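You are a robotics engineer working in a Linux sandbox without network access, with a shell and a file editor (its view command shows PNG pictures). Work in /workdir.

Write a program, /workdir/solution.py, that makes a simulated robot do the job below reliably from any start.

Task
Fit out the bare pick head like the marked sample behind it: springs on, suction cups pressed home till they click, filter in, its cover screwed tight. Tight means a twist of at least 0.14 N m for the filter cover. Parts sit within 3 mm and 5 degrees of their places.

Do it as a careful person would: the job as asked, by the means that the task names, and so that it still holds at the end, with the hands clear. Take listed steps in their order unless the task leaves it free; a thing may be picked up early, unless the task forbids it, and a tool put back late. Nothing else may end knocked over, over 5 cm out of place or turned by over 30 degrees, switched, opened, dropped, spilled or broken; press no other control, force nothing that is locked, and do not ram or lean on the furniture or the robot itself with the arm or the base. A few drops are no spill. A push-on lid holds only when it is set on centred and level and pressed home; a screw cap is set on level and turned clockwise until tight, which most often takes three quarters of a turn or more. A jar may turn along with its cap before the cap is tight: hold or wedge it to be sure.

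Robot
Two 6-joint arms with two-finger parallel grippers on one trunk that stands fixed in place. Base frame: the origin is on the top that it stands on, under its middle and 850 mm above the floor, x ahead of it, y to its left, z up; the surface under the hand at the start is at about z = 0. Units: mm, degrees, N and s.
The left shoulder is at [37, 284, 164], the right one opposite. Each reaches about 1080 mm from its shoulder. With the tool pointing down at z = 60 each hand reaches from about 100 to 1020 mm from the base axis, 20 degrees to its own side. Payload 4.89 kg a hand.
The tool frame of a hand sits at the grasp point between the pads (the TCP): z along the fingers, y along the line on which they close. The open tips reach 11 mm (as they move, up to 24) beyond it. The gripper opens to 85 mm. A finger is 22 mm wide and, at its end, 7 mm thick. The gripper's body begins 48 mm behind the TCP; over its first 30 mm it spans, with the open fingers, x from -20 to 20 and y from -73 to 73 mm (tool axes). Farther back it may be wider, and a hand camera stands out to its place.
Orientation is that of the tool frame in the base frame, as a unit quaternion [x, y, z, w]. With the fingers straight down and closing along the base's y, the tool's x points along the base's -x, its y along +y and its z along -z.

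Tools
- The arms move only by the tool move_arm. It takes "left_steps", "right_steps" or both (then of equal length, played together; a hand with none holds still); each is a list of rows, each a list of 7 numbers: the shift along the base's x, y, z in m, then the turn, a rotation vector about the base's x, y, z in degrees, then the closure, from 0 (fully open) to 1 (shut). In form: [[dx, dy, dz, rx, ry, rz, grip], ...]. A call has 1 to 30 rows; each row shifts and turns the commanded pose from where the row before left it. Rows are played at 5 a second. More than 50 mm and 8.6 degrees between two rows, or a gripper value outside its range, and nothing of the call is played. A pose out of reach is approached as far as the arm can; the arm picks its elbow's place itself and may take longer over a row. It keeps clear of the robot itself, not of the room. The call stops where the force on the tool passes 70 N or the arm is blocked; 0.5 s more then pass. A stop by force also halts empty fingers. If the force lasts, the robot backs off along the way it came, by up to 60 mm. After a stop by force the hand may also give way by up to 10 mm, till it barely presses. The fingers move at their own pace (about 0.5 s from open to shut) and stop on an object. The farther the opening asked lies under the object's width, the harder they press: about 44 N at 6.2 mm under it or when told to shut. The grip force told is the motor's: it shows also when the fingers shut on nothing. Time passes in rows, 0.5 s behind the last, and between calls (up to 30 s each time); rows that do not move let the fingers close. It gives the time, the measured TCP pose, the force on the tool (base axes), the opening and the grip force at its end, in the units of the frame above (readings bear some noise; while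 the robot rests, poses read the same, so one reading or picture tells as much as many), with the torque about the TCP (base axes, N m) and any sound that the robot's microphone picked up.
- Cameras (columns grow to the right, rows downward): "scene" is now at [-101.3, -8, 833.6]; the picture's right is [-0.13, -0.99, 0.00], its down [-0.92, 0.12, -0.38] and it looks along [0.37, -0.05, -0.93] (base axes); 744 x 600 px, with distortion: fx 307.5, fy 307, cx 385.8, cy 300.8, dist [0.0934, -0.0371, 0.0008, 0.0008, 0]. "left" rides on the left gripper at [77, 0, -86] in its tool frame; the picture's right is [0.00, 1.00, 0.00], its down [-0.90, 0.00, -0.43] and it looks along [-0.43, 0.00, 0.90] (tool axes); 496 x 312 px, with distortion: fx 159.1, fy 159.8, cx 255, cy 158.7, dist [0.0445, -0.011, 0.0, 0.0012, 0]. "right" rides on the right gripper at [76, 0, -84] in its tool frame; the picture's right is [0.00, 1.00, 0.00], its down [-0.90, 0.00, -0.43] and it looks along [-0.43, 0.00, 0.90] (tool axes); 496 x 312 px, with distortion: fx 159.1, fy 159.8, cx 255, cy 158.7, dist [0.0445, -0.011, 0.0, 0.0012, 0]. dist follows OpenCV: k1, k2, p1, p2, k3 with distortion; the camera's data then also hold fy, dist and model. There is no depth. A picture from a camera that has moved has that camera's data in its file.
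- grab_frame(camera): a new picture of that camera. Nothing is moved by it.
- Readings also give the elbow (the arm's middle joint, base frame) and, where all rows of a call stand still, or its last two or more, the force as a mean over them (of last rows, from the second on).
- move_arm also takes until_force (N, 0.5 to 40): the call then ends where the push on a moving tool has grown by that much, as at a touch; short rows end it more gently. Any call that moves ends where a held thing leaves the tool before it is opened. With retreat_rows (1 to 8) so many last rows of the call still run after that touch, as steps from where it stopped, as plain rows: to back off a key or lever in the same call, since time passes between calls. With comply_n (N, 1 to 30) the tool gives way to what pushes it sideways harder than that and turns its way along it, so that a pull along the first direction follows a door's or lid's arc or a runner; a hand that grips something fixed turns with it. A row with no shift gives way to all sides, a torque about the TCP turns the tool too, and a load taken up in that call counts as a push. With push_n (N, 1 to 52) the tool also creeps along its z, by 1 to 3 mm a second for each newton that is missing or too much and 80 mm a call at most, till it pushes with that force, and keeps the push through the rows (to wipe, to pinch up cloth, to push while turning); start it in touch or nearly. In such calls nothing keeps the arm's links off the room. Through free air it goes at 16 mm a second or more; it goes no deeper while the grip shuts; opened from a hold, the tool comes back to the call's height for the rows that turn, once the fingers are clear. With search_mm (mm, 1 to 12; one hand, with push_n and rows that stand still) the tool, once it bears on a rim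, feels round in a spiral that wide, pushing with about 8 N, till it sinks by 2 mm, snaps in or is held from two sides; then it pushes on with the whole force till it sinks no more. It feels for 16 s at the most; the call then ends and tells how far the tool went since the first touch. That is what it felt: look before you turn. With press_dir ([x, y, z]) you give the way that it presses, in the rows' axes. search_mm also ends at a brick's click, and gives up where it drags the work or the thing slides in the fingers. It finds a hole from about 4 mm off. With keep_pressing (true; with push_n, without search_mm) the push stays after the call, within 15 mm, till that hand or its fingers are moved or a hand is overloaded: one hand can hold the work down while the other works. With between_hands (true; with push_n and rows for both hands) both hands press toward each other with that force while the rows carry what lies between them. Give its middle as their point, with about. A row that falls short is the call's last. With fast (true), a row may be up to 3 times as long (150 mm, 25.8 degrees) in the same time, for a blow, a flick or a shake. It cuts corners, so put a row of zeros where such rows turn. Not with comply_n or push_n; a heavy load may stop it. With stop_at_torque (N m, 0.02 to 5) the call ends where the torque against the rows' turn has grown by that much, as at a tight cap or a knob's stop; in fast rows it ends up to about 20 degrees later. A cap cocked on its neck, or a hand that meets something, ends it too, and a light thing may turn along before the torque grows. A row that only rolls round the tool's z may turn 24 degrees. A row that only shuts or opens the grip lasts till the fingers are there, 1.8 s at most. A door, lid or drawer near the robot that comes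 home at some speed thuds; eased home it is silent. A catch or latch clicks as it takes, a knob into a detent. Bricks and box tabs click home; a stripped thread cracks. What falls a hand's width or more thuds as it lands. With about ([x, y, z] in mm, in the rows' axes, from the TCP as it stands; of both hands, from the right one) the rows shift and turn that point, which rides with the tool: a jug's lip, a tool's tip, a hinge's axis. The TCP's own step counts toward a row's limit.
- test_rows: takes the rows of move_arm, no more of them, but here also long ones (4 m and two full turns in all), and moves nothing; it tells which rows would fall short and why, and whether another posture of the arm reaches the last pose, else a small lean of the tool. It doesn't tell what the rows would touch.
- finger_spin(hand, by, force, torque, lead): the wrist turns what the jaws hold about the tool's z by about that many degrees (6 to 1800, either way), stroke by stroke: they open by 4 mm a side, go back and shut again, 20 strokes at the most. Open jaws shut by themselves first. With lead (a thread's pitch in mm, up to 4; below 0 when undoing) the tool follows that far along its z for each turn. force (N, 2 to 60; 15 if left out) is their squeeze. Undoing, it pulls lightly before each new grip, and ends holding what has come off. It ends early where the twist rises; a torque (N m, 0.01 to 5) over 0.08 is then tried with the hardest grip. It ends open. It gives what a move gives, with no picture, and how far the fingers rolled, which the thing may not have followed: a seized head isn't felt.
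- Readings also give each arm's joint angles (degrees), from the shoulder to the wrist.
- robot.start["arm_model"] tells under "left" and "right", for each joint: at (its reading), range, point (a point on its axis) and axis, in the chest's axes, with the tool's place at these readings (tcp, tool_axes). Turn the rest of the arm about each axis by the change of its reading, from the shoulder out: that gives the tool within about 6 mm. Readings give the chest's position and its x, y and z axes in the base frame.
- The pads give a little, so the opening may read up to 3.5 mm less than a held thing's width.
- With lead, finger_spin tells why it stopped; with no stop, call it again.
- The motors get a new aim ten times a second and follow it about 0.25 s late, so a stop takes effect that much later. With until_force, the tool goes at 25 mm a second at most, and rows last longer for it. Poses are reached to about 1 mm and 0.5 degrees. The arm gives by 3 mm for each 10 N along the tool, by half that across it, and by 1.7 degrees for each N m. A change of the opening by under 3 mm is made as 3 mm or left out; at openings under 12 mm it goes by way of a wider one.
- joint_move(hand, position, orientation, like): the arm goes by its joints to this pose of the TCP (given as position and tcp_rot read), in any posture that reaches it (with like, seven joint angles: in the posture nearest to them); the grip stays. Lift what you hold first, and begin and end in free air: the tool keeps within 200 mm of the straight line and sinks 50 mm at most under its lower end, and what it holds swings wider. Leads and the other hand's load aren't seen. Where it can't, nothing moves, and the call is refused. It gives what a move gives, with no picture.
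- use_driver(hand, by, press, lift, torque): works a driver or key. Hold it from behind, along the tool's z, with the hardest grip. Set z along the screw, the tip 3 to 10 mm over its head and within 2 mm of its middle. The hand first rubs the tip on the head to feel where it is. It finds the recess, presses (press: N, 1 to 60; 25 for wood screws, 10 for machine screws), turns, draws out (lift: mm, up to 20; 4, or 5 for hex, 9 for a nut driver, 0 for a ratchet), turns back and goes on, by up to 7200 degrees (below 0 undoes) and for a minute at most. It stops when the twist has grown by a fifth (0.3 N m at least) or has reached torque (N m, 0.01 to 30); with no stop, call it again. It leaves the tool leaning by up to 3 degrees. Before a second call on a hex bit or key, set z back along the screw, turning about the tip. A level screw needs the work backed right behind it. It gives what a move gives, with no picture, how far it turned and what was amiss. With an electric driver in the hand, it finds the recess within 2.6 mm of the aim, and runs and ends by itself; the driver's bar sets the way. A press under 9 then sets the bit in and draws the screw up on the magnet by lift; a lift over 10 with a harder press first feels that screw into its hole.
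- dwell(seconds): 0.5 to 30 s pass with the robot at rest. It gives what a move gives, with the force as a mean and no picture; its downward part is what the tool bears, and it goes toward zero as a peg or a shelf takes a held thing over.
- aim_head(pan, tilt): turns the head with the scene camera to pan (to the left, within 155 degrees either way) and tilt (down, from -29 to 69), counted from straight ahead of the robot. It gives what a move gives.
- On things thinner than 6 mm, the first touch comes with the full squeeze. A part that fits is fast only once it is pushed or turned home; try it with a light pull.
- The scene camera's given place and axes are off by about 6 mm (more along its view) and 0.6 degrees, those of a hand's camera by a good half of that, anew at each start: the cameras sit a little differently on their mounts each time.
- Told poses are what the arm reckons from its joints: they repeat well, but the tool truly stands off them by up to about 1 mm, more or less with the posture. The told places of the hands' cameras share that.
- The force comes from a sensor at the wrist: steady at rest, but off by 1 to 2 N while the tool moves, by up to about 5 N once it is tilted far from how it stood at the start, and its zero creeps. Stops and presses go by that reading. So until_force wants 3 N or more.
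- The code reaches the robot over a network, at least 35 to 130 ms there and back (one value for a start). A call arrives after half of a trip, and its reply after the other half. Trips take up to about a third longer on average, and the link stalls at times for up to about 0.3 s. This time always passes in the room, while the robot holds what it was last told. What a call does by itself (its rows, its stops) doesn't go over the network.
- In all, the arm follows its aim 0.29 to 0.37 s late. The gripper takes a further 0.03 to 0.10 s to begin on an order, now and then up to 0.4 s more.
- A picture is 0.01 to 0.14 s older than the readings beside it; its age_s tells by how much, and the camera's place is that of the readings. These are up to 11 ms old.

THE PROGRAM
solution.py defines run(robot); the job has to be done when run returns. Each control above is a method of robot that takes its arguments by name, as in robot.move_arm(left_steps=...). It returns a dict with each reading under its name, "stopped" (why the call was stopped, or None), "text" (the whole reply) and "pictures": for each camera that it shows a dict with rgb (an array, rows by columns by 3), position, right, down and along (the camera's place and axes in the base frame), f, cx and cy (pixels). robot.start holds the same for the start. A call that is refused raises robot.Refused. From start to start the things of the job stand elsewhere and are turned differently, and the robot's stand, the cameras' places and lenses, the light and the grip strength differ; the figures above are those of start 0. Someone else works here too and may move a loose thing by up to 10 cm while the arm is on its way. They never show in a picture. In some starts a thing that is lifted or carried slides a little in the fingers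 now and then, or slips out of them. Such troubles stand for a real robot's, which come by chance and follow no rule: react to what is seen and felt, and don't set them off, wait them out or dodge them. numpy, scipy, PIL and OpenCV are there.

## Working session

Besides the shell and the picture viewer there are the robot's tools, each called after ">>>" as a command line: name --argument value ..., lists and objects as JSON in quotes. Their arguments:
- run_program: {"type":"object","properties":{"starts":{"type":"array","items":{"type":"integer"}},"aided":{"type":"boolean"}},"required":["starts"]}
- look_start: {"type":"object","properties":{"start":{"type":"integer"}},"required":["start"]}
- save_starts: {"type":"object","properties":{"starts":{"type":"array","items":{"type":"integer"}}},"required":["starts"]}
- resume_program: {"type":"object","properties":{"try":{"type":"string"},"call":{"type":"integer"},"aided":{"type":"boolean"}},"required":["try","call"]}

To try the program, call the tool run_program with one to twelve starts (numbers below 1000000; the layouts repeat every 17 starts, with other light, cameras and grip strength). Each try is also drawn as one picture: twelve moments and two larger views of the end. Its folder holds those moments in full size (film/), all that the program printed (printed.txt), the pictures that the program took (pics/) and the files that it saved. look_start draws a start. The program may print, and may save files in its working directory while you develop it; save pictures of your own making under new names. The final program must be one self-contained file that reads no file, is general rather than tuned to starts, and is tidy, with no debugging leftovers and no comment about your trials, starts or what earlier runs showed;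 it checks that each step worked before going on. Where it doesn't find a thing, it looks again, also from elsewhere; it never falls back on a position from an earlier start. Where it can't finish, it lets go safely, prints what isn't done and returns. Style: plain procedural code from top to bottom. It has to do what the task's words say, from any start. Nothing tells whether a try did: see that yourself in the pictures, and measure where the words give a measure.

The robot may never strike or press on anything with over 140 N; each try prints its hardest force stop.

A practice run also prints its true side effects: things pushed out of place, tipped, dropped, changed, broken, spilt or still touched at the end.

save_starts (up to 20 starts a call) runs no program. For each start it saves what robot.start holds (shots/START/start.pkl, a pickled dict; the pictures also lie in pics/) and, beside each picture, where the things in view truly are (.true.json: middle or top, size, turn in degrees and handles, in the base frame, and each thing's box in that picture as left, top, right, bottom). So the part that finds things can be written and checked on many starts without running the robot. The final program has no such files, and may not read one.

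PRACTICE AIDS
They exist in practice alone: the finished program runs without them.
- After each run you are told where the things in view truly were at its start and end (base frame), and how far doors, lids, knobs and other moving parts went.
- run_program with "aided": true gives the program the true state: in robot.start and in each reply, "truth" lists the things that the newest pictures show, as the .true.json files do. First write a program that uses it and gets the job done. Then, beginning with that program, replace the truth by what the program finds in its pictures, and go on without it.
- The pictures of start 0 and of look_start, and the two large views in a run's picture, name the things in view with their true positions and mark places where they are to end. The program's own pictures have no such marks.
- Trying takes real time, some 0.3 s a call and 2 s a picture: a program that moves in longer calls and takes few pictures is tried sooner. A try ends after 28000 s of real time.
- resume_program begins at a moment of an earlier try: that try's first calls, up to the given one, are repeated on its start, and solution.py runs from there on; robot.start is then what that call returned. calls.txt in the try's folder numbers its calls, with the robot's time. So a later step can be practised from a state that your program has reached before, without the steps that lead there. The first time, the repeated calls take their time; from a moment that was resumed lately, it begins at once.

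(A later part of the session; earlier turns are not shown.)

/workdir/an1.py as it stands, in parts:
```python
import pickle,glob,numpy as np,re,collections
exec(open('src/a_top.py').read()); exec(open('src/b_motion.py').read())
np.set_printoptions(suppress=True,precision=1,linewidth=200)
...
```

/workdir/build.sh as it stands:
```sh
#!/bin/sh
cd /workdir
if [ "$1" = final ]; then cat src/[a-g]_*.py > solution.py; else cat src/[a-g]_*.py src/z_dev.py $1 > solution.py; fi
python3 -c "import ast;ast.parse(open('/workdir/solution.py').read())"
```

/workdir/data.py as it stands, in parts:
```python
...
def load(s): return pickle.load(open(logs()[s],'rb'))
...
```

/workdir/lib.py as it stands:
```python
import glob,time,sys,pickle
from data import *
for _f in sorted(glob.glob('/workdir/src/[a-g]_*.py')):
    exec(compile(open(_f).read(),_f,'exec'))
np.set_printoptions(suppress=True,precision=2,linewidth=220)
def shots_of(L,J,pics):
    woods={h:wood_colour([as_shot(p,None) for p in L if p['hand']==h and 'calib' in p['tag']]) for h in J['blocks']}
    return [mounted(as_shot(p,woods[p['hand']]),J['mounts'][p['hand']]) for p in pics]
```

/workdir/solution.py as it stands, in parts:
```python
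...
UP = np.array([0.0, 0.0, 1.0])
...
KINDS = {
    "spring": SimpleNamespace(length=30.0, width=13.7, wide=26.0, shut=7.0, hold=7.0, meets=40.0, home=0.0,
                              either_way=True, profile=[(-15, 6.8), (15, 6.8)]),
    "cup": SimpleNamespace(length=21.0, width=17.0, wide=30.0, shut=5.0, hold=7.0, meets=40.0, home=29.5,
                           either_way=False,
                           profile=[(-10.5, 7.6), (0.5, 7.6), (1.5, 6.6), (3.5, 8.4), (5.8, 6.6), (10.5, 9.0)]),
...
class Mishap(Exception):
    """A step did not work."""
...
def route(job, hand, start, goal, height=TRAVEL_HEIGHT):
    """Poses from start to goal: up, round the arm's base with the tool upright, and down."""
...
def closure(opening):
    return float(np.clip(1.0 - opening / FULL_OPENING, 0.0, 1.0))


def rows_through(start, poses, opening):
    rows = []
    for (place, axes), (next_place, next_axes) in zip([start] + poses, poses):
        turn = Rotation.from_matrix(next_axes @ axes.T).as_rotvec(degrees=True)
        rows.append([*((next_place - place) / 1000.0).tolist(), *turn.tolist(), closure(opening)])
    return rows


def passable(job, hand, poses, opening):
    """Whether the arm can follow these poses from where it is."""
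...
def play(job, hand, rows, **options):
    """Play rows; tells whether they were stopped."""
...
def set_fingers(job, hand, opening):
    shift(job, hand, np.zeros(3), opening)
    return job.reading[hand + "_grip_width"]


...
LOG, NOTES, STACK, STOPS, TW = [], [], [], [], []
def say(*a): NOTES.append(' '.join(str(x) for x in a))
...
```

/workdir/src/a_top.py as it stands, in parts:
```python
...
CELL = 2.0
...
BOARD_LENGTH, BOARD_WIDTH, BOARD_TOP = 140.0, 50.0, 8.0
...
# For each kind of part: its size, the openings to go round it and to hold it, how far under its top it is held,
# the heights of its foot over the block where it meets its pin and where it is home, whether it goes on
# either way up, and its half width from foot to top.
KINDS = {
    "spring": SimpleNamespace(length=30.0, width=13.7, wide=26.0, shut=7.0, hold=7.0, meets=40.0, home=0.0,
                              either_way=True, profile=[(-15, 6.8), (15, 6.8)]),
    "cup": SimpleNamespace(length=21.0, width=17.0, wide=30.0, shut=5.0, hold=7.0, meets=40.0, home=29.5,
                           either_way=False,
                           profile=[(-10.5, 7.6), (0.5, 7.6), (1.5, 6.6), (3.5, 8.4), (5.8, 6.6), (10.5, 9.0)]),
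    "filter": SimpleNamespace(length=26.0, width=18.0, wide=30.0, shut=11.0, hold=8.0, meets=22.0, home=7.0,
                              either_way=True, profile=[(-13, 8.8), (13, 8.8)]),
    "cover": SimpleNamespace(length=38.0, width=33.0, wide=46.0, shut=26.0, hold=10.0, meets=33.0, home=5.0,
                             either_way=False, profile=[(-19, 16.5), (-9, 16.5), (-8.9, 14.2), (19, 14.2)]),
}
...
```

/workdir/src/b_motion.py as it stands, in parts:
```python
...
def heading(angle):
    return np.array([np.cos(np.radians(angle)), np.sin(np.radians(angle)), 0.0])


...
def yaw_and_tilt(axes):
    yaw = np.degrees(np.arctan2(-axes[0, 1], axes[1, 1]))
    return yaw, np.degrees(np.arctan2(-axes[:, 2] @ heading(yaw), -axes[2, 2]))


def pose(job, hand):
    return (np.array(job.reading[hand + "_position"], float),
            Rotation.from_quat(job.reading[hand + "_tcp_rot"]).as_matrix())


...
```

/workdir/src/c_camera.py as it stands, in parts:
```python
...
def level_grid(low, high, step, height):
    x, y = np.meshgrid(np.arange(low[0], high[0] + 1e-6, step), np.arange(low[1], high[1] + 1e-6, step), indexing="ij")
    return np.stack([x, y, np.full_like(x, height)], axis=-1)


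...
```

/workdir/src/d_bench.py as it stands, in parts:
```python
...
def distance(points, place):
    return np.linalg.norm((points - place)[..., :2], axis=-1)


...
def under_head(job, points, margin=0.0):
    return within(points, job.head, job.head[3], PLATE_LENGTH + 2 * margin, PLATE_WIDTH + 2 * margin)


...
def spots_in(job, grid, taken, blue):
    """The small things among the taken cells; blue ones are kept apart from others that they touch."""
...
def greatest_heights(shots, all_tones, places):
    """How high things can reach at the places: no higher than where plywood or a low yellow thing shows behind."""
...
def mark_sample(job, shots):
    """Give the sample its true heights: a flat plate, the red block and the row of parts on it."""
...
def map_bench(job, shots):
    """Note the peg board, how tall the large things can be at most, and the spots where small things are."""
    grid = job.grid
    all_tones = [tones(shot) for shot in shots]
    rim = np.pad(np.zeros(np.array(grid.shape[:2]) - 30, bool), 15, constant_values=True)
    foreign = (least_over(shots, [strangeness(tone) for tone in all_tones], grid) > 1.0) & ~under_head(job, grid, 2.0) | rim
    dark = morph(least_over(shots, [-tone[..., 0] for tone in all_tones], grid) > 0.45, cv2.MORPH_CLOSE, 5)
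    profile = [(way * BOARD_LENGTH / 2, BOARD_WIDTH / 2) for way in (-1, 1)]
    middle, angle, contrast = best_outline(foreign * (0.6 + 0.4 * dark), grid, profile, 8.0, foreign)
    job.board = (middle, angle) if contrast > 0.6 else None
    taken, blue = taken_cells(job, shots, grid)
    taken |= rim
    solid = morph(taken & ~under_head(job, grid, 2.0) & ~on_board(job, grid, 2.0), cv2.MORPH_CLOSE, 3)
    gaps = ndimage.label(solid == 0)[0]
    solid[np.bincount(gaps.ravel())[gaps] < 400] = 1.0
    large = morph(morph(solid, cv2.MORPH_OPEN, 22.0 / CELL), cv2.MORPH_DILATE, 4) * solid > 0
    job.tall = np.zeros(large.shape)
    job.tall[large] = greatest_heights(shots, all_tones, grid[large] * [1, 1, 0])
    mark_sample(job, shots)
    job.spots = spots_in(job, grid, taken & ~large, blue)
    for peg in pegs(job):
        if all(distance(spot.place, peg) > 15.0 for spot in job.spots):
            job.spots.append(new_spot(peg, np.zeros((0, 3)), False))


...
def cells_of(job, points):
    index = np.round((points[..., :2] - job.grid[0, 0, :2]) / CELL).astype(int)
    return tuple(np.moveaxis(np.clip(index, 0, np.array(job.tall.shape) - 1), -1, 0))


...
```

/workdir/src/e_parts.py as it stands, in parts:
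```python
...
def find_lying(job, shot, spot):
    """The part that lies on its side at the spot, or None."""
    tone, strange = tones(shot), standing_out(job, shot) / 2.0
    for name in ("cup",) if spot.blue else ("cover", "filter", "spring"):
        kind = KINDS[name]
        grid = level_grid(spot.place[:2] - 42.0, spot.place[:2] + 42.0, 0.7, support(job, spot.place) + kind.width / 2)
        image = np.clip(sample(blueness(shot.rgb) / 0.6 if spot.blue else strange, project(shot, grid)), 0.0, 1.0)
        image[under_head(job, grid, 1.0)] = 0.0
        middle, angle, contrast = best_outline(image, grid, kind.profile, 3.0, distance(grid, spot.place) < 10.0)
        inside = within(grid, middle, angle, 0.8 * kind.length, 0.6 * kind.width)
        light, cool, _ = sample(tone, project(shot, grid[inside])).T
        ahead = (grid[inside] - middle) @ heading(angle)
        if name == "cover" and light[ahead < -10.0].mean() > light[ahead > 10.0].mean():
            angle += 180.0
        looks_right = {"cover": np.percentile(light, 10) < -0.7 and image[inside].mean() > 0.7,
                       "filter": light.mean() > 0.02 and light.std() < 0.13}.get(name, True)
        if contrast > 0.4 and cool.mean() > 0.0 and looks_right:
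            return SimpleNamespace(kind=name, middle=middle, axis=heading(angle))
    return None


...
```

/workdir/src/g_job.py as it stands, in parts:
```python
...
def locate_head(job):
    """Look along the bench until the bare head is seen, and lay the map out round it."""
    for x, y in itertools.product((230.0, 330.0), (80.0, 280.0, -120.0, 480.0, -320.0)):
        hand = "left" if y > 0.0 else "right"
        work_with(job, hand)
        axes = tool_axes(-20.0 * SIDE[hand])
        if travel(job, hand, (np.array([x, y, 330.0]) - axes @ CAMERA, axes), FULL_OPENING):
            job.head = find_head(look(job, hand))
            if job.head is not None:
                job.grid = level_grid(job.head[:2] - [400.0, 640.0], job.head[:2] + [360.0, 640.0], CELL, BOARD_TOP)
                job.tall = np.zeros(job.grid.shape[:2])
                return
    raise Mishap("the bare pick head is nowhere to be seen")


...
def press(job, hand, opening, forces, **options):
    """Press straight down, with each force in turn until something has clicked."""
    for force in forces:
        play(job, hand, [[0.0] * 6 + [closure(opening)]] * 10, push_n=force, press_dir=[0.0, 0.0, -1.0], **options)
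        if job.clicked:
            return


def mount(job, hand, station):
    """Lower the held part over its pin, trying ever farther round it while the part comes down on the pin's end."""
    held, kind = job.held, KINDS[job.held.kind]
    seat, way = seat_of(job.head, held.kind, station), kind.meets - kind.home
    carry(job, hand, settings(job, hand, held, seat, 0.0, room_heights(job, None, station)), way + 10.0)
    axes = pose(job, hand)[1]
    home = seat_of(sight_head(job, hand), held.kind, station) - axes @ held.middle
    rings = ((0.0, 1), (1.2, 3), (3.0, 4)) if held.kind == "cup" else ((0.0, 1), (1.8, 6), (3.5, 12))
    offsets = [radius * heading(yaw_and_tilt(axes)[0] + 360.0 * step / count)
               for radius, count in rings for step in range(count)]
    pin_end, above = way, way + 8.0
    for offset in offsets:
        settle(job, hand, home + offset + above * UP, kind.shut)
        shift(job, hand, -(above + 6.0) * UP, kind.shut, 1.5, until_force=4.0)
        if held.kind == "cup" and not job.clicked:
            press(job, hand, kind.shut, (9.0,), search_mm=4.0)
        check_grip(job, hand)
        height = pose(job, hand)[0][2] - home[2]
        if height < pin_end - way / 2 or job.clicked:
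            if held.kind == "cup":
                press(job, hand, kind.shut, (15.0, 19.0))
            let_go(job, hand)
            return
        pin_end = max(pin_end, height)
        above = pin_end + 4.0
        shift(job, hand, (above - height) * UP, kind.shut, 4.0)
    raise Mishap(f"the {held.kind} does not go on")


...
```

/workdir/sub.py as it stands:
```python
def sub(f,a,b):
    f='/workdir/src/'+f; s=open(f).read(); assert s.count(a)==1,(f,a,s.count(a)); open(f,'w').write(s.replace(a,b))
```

```bash
cd /workdir; python - <<'EOF'
from sub import sub
sub('g_job.py', '''    rings = ((0.0, 1), (1.2, 3), (3.0, 4)) if held.kind == "cup" else ((0.0, 1), (1.8, 6), (3.5, 12))
    offsets = [radius * heading(yaw_and_tilt(axes)[0] + 360.0 * step / count)
               for radius, count in rings for step in range(count)]
''','''    offsets = [radius * heading(yaw_and_tilt(axes)[0] + 360.0 * step / count)
               for radius, count in ((0.0, 1), (1.6, 4), (3.6, 8)) for step in range(count)]
''')
sub('g_job.py', '''        if held.kind == "cup" and not job.clicked:
            press(job, hand, kind.shut, (9.0,), search_mm=4.0)
''','''        if kind.snug and not job.clicked and pose(job, hand)[0][2] - home[2] > 4.0:
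            press(job, hand, kind.shut, (9.0,), search_mm=4.0)
''')
sub('g_job.py','''"""Lower the held part over its pin, trying ever farther round it while the part comes down on the pin's end."""''',
 '''"""Lower the held part over its pin; while it comes down on the pin's end, feel round and try ever farther off."""''')
sub('a_top.py','''# the heights of its foot over the block where it meets its pin and where it is home, whether it goes on
# either way up, and its half width from foot to top.''','''# the heights of its foot over the block where it meets its pin and where it is home, whether it fits the pin
# closely, whether it goes on either way up, and its half width from foot to top.''')
sub('a_top.py','either_way=True, profile=[(-15','snug=False, either_way=True, profile=[(-15')
sub('a_top.py','''                           either_way=False,
''','''                           snug=True, either_way=False,
''')
sub('a_top.py','either_way=True, profile=[(-13','snug=True, either_way=True, profile=[(-13')
sub('a_top.py','either_way=False, profile=[(-19','snug=False, either_way=False, profile=[(-19')
sub('g_job.py','''                job.tall = np.zeros(job.grid.shape[:2])
''','''                job.tall, job.lasting = np.zeros(job.grid.shape[:2]), np.ones(job.grid.shape[:2], bool)
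''')
sub('d_bench.py','''    job.tall = np.zeros(large.shape)
    job.tall[large] = greatest_heights(shots, all_tones, grid[large] * [1, 1, 0])
    mark_sample(job, shots)
    job.spots = spots_in(job, grid, taken & ~large, blue)
''','''    job.lasting &= large
    job.spots = spots_in(job, grid, taken & ~job.lasting, blue)
    for spot in job.spots:
        large[cells_of(job, spot.cells)] = False
    job.tall = np.zeros(large.shape)
    job.tall[large] = greatest_heights(shots, all_tones, grid[large] * [1, 1, 0])
    mark_sample(job, shots)
''')
sub('d_bench.py','''    """Note the peg board, how tall the large things can be at most, and the spots where small things are."""
''','''    """Note the peg board, how tall the large things can be at most, and the spots where small things are.

    A small thing that has come to rest against a large one is told from it by the maps made before.
    """
''')
sub('e_parts.py','image[under_head(job, grid, 1.0)] = 0.0','image[under_head(job, grid, 1.0) | (job.tall[cells_of(job, grid)] > 0.0)] = 0.0')
EOF
cat > t_q.py <<'EOF'
# t_q.py run ... : all surveys of a run in turn, spots against the truth
from lib import *
for d in sys.argv[1:]:
    L,J=pickle.load(open(d+'/log.pkl','rb'))
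    job=SimpleNamespace(**J); job.grid=level_grid(job.head[:2] - [400.0, 640.0], job.head[:2] + [360.0, 640.0], CELL, BOARD_TOP); job.board=None
    job.tall=np.zeros(job.grid.shape[:2]); job.lasting=np.ones(job.grid.shape[:2],bool)
    groups=[]; last=False
    for p in L:
        s=p['tag'].endswith('survey')
        if s and not last: groups.append([])
        if s: groups[-1].append(p)
        last=s
    for sv in groups[:4] if len(groups)>1 else []:
        map_bench(job,shots_of(L,J,sv))
        T={(t['name'],*t['centre']) for p in sv for t in p['truth'] if t['name'].startswith(('spindle','suction','filter')) and t['centre'][2]<35}
        miss=[t for t in T if all(distance(s.place,np.array(t[1:]))>12 for s in job.spots)]
        extra=[(int(s.place[0]), int(s.place[1]), len(s.cells) * 4) for s in job.spots if len(s.cells) and all(distance(s.place,np.array(t[1:]))>12 for t in T)]
        print(d[5:],sv[0]['n'],len(sv),'miss',miss,'extra',extra,flush=True)
EOF
python t_q.py runs/052_start96 runs/033_start8[0-4]
```

```text
052_start96 62 15 miss [] extra []
052_start96 197 15 miss [] extra []
052_start96 294 23 miss [] extra [(38, 498, 380)]
052_start96 403 23 miss [] extra [(28, 494, 132), (71, 498, 688), (601, 313, 268)]
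033_start83 58 14 miss [] extra []
033_start83 123 14 miss [] extra []
033_start84 58 14 miss [] extra []
033_start84 126 14 miss [] extra [(201, -539, 68)]
033_start84 281 14 miss [] extra []
033_start84 387 14 miss [] extra [(203, -540, 88)]
```

```bash
cd /workdir; cat drop_test.py; cat b.sh brief.py; grep -h "true.json" -l /dev/null; python - <<'EOF'
import json,glob
f=sorted(glob.glob('/workdir/shots/0/*scene*.true.json')+glob.glob('/workdir/shots/0/pics/*scene*.true.json'))
print(f)
T=json.load(open(f[0]))
T=T if isinstance(T,list) else T.get('things',T)
for t in T:
    if any(k in t['name'] for k in ('sample','tray','head','cradle','board','box','panel')): print({k:v for k,v in t.items() if k!='box'})
EOF
```

```text
_carry = carry
DROPS = {}
def carry(job, hand, options, rise):
    if not DROPS:
        DROPS['rng'] = np.random.default_rng(int(abs(job.robot.start['pictures']['left']['rgb'].astype(int).sum())) % 100000)
        DROPS['left'] = {'spring': 0.5, 'cup': 0.5, 'filter': 0.8, 'cover': 0.8}; DROPS['n'] = 0
    rng = DROPS['rng']
    if 'mount' in STACK and job.held.kind in DROPS['left'] and DROPS['n'] < 4 and rng.random() < DROPS['left'][job.held.kind]:
        DROPS['left'].pop(job.held.kind); DROPS['n'] += 1
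        kind = KINDS[job.held.kind]
        for _, (place, axes) in options[:12]:
            poses = route(job, hand, pose(job, hand), (place + rise * UP, axes))
            if passable(job, hand, poses, kind.shut):
                follow(job, hand, poses[:max(1, int(len(poses) * rng.uniform(0.1, 1.0)))], kind.shut)
                say('DROP', job.held.kind, 'at', pose(job, hand)[0])
                set_fingers(job, hand, kind.width + 6); job.robot.dwell(seconds=1.5); set_fingers(job, hand, kind.shut)
                raise Mishap('dropped')
    return _carry(job, hand, options, rise)
#!/bin/sh
python brief.py $1 | grep -v "inspect .* None" | grep -v "^   [0-9]* . [a-z]* ([-0-9,]*) up 1 tilt [-0-9]* w [0-9.]* | \[[0-9, ]*\] | on True" | grep -v "^   SPIN\|   survey\|^    | on False" | cut -c1-250 | awk '/fetch RAISED/{c++; if(c>2) next} /==/{c=0} {print}'
# brief.py runprefix [v] : one line per pick/insert
import sys,glob,re
for d in sorted(glob.glob('runs/%s*'%sys.argv[1])):
    print('==',d); line=''
    for l in open(d+'/notes.txt'):
        l=l.rstrip()
        m=re.search(r'#(\d+)-\d+ t\d+ pick (\w)\w+ <(\w+) <\w+ \[(.*?)\] \[(.*?)\]>> -> True <\w+ \[(.*)\] (\S+)> w (\S+) F (\S+) yaw (\S+) tilt (\S+)',l)
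        if m:
            if line: print('  ',line)
            line='%s %s %s (%s) up %s tilt %s w %s'%(m[1],m[2],m[3],','.join('%.0f'%float(x) for x in m[4].split()[:2]),m[5].split()[2].rstrip('.'),m[11],m[8]); continue
        m=re.search(r'true in hand \w+ \[(.*)\] tilt (\S+) model \[(.*)\]',l)
        if m:
            a,b=[[float(x) for x in g.split()] for g in (m[1],m[3])]
            e=[round(x-y,1) for x,y in zip(a,b)]
            if max(map(abs,e))>1.5 or 3<int(m[2])<177: line+=' | ERR %s tilt %s'%(e,m[2])
            continue
        m=re.search(r' mount .*stops (.*)',l)
        if m: line+=' | '+m[1]; continue
        m=re.search(r' is_on .*-> (\w+) dev ?(.*)',l)
        if m: print('  ',line,'| on',m[1],m[2]); line=''; continue
        m=re.search(r' put_down ',l)
        if m and 'RAISED' not in l: print('  ',line,'| put down'); line=''; continue
        if re.search(r'calibrate| carry .*-> \[|inspect .*-> True <|heard: snap|it sank and bears|twist at the wrist rose|pick .*-> False',l): continue
        if line: print('  ',line); line=''
        if 'survey' in l and len(sys.argv)<3: print('   survey',l.split()[0]); continue
        print('  ',l.strip()[:260])
['/workdir/shots/0/pics/000_scene.true.json']
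{'name': 'yellow rework tray', 'centre': [450.0, -140.0, 14.0], 'size': [150.0, 100.0, 28.0], 'yaw': -90.0, 'tilt': 0, 'foot_top_z': [0.0, 28.0]}
```

```bash
cd /workdir; ./build.sh final; wc solution.py; awk 'length>125 {print FILENAME": "FNR": "length}' src/[a-g]_*.py
```

```text
 1341  8519 67728 solution.py
src/b_motion.py: 108: 128
src/d_bench.py: 92: 128
src/f_plan.py: 173: 130
```

>>> run_program --starts '[98,99,100]'

```text
start 98: the program ran to its end; ended at 656 s after 468 calls; force stops 0; side effects: none; picture: runs/053_start98/film.png
truly, at the start (base frame, mm): spindle spring middle [83.0, 246.0, 23.0], turned -54.0 degrees; spindle spring middle [121.0, 222.0, 23.0], turned 21.0 degrees; spindle spring middle [149.0, 157.0, 23.0], turned 46.0 degrees; filter cartridge middle [243.0, 254.0, 13.0], turned 32.0 degrees; suction cup middle [151.0, -6.0, 10.0], turned -87.0 degrees; suction cup middle [99.0, -58.0, 10.0], turned -81.0 degrees; suction cup middle [128.0, -220.0, 10.0], turned 144.0 degrees; filter cover middle [340.0, -44.0, 19.0], turned 48.0 degrees; tarnished contact middle [465.0, 9.0, 5.0], turned -95.0 degrees; tarnished contact middle [465.0, -25.0, 5.0], turned 80.0 degrees; yellow rework tray middle [450.0, -40.0, 14.0], turned -90.0 degrees; tarnished contact middle [430.0, -57.0, 5.0], turned -90.0 degrees; start button middle [462.0, -195.0, 62.0], slid to -0.0 (shut 0.0, open 4.0); main switch middle [528.0, -195.0, 66.0], turned to 90.0 degrees (shut 0.0, open 90.0); tarnished contact middle [438.0, -89.0, 5.0], turned 86.0 degrees; copper contact middle [675.0, 31.0, 7.0], turned -91.0 degrees
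truly, at the end (base frame, mm): spindle spring middle [275.0, 73.0, 43.0], turned 141.0 degrees; spindle spring middle [275.0, 126.0, 43.0], turned -8.0 degrees; spindle spring middle [275.0, 178.0, 43.0], turned 31.0 degrees; filter cartridge middle [275.0, 22.0, 48.0], turned 18.0 degrees; suction cup middle [275.0, 178.0, 68.0], turned -85.0 degrees; suction cup middle [275.0, 126.0, 68.0], turned -165.0 degrees; suction cup middle [275.0, 74.0, 68.0], turned 171.0 degrees; filter cover middle [275.0, 22.0, 48.0], turned 99.0 degrees; parts scale tare button middle [394.0, -895.0, 19.0], slid to -0.0 (shut 0.0, open 2.0); steel parts dish middle [260.0, -1040.0, 21.0], turned -90.0 degrees; parts scale middle [480.0, -840.0, 9.0], turned -90.0 degrees
truly, parts that move: start button slides from 0 (shut) to 4 (open) mm: -0 at the start, -0 to -0 on the way, -0 at the end; main switch turns from 0 (shut) to 90 (open) degrees: 90 at the start, 90 to 90 on the way, 90 at the end; stop button slides from 0 (shut) to 4 (open) mm: -0 at the start, -0 to -0 on the way, -0 at the end; speed dial turns from -60 (shut) to 60 (open) degrees: 0 at the start, 0 to 0 on the way, 0 at the end; zero button slides from 0 (shut) to 4 (open) mm: -0 at the start, -0 to -0 on the way, -0 at the end; emergency stop slides from 0 (shut) to 8 (open) mm: 0 at the start, 0 to 0 on the way, 0 at the end; direction switch turns from -45 (shut) to 45 (open) degrees: 45 at the start, 45 to 45 on the way, 45 at the end; hood lamp switch turns from 0 (shut) to 90 (open) degrees: 90 at the start, 90 to 90 on the way, 90 at the end
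the left hand did not get where it was sent (stopped in row 13 (left hand): the held thing left the tool; the commanded pose is now the measured one); trying again

start 99: the program ran to its end; ended at 701 s after 511 calls; force stops 0; side effects: none; picture: runs/053_start99/film.png
truly, at the start (base frame, mm): spindle spring middle [172.0, 270.0, 23.0], turned -123.0 degrees; spindle spring middle [148.0, 232.0, 23.0], turned -123.0 degrees; spindle spring middle [166.0, 90.0, 15.0], turned -158.0 degrees; filter cartridge middle [193.0, 44.0, 13.0], turned 63.0 degrees; suction cup middle [135.0, -126.0, 10.0], turned -115.0 degrees; suction cup middle [125.0, -192.0, 10.0], turned -119.0 degrees; suction cup middle [248.0, -331.0, 10.0], turned -106.0 degrees; filter cover middle [304.0, -259.0, 19.0], turned 117.0 degrees; main switch middle [528.0, -295.0, 66.0], turned to 90.0 degrees (shut 0.0, open 90.0); speed dial middle [528.0, -375.0, 66.0], turned to 0.0 degrees (shut -60.0, open 60.0); start button middle [462.0, -295.0, 62.0], slid to -0.0 (shut 0.0, open 4.0); stop button middle [462.0, -375.0, 62.0], slid to -0.0 (shut 0.0, open 4.0); direction switch middle [528.0, -455.0, 66.0], turned to 45.0 degrees (shut -45.0, open 45.0); zero button middle [462.0, -455.0, 62.0], slid to -0.0 (shut 0.0, open 4.0); tarnished contact middle [438.0, -189.0, 5.0], turned 86.0 degrees; emergency stop middle [460.0, -560.0, 78.0], slid to 0.0 (shut 0.0, open 8.0)
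truly, at the end (base frame, mm): spindle spring middle [275.0, 26.0, 43.0], turned -151.0 degrees; spindle spring middle [275.0, 79.0, 43.0], turned -168.0 degrees; spindle spring middle [275.0, -26.0, 43.0], turned -155.0 degrees; filter cartridge middle [275.0, -77.0, 48.0], turned 47.0 degrees; suction cup middle [275.0, 26.0, 68.0], turned -117.0 degrees; suction cup middle [275.0, -26.0, 68.0], turned -105.0 degrees; suction cup middle [275.0, 78.0, 68.0], turned -46.0 degrees; filter cover middle [275.0, -78.0, 47.0], turned 148.0 degrees; emergency stop middle [460.0, -560.0, 78.0], slid to 0.0 (shut 0.0, open 8.0); parts scale tare button middle [394.0, -995.0, 19.0], slid to -0.0 (shut 0.0, open 2.0)
truly, parts that move: main switch turns from 0 (shut) to 90 (open) degrees: 90 at the start, 90 to 90 on the way, 90 at the end; speed dial turns from -60 (shut) to 60 (open) degrees: 0 at the start, 0 to 0 on the way, 0 at the end; start button slides from 0 (shut) to 4 (open) mm: -0 at the start, -0 to -0 on the way, -0 at the end; stop button slides from 0 (shut) to 4 (open) mm: -0 at the start, -0 to -0 on the way, -0 at the end; direction switch turns from -45 (shut) to 45 (open) degrees: 45 at the start, 45 to 45 on the way, 45 at the end; zero button slides from 0 (shut) to 4 (open) mm: -0 at the start, -0 to -0 on the way, -0 at the end; emergency stop slides from 0 (shut) to 8 (open) mm: 0 at the start, 0 to 0 on the way, 0 at the end; hood lamp switch turns from 0 (shut) to 90 (open) degrees: 90 at the start, 90 to 90 on the way, 90 at the end
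the spring does not go on; trying again

start 100: the program ran to its end; ended at 549 s after 330 calls; force stops 0; side effects: none; picture: runs/053_start100/film.png
truly, at the start (base frame, mm): spindle spring middle [202.0, 300.0, 23.0], turned -74.0 degrees; spindle spring middle [214.0, 257.0, 23.0], turned -74.0 degrees; spindle spring middle [248.0, 197.0, 23.0], turned -111.0 degrees; filter cartridge middle [113.0, 80.0, 13.0], turned -54.0 degrees; suction cup middle [161.0, -201.0, 10.0], turned -95.0 degrees; suction cup middle [276.0, -282.0, 10.0], turned -61.0 degrees; suction cup middle [332.0, -337.0, 10.0], turned 34.0 degrees; filter cover middle [178.0, -101.0, 19.0], turned -66.0 degrees; main switch middle [528.0, -295.0, 66.0], turned to 90.0 degrees (shut 0.0, open 90.0); speed dial middle [528.0, -375.0, 66.0], turned to 0.0 degrees (shut -60.0, open 60.0); start button middle [462.0, -295.0, 62.0], slid to -0.0 (shut 0.0, open 4.0); stop button middle [462.0, -375.0, 62.0], slid to -0.0 (shut 0.0, open 4.0); direction switch middle [528.0, -455.0, 66.0], turned to 45.0 degrees (shut -45.0, open 45.0); copper contact middle [675.0, -69.0, 7.0], turned -91.0 degrees; tarnished contact middle [438.0, -189.0, 5.0], turned 86.0 degrees; tarnished contact middle [465.0, -125.0, 5.0], turned 80.0 degrees
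truly, at the end (base frame, mm): spindle spring middle [275.0, 78.0, 43.0], turned -105.0 degrees; spindle spring middle [275.0, 26.0, 43.0], turned -134.0 degrees; spindle spring middle [275.0, -26.0, 43.0], turned -171.0 degrees; filter cartridge middle [275.0, -78.0, 48.0], turned -25.0 degrees; suction cup middle [275.0, 78.0, 68.0], turned -81.0 degrees; suction cup middle [275.0, 26.0, 68.0], turned -16.0 degrees; suction cup middle [275.0, -26.0, 68.0], turned 107.0 degrees; filter cover middle [275.0, -78.0, 48.0], turned -59.0 degrees; emergency stop middle [460.0, -560.0, 78.0], slid to 0.0 (shut 0.0, open 8.0); parts scale tare button middle [394.0, -995.0, 19.0], slid to -0.0 (shut 0.0, open 2.0)
truly, parts that move: main switch turns from 0 (shut) to 90 (open) degrees: 90 at the start, 90 to 90 on the way, 90 at the end; speed dial turns from -60 (shut) to 60 (open) degrees: 0 at the start, 0 to 0 on the way, 0 at the end; start button slides from 0 (shut) to 4 (open) mm: -0 at the start, -0 to -0 on the way, -0 at the end; stop button slides from 0 (shut) to 4 (open) mm: -0 at the start, -0 to -0 on the way, -0 at the end; direction switch turns from -45 (shut) to 45 (open) degrees: 45 at the start, 45 to 45 on the way, 45 at the end; emergency stop slides from 0 (shut) to 8 (open) mm: 0 at the start, 0 to 0 on the way, 0 at the end; zero button slides from 0 (shut) to 4 (open) mm: -0 at the start, -0 to -0 on the way, -0 at the end; hood lamp switch turns from 0 (shut) to 90 (open) degrees: 90 at the start, 90 to 90 on the way, 90 at the end
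```

```bash
cd /workdir; cp solution.py fallback_053.py; cat > drop_test.py <<'EOF'

_carry = carry
DROPS = {}
def carry(job, hand, options, rise):
    if not DROPS:
        DROPS['rng'] = np.random.default_rng(int(abs(job.robot.start['pictures']['left']['rgb'].astype(int).sum())) % 100000)
        DROPS['left'] = ['spring', 'spring', 'cup', 'cup', 'filter', 'cover']
    rng = DROPS['rng']
    if 'mount' in STACK and job.held.kind in DROPS['left'] and rng.random() < 0.7:
        DROPS['left'].remove(job.held.kind)
        kind = KINDS[job.held.kind]
        for _, (place, axes) in options[:12]:
            poses = route(job, hand, pose(job, hand), (place + rise * UP, axes))
            if passable(job, hand, poses, kind.shut):
                rows = rows_through(pose(job, hand), poses, kind.shut)[:30]
                k = int(len(rows) * rng.uniform(0.05, 0.85))
                rows = rows[:k] + [r[:6] + [closure(kind.width + 8)] for r in rows[k:k + 4]]
                play(job, hand, rows)
                say('DROP', job.held.kind, 'at', poses[k][0])
                job.robot.dwell(seconds=1.0); set_fingers(job, hand, kind.shut)
                raise Mishap('dropped')
    return _carry(job, hand, options, rise)
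EOF
./build.sh drop_test.py
```

```text
(no output)
```

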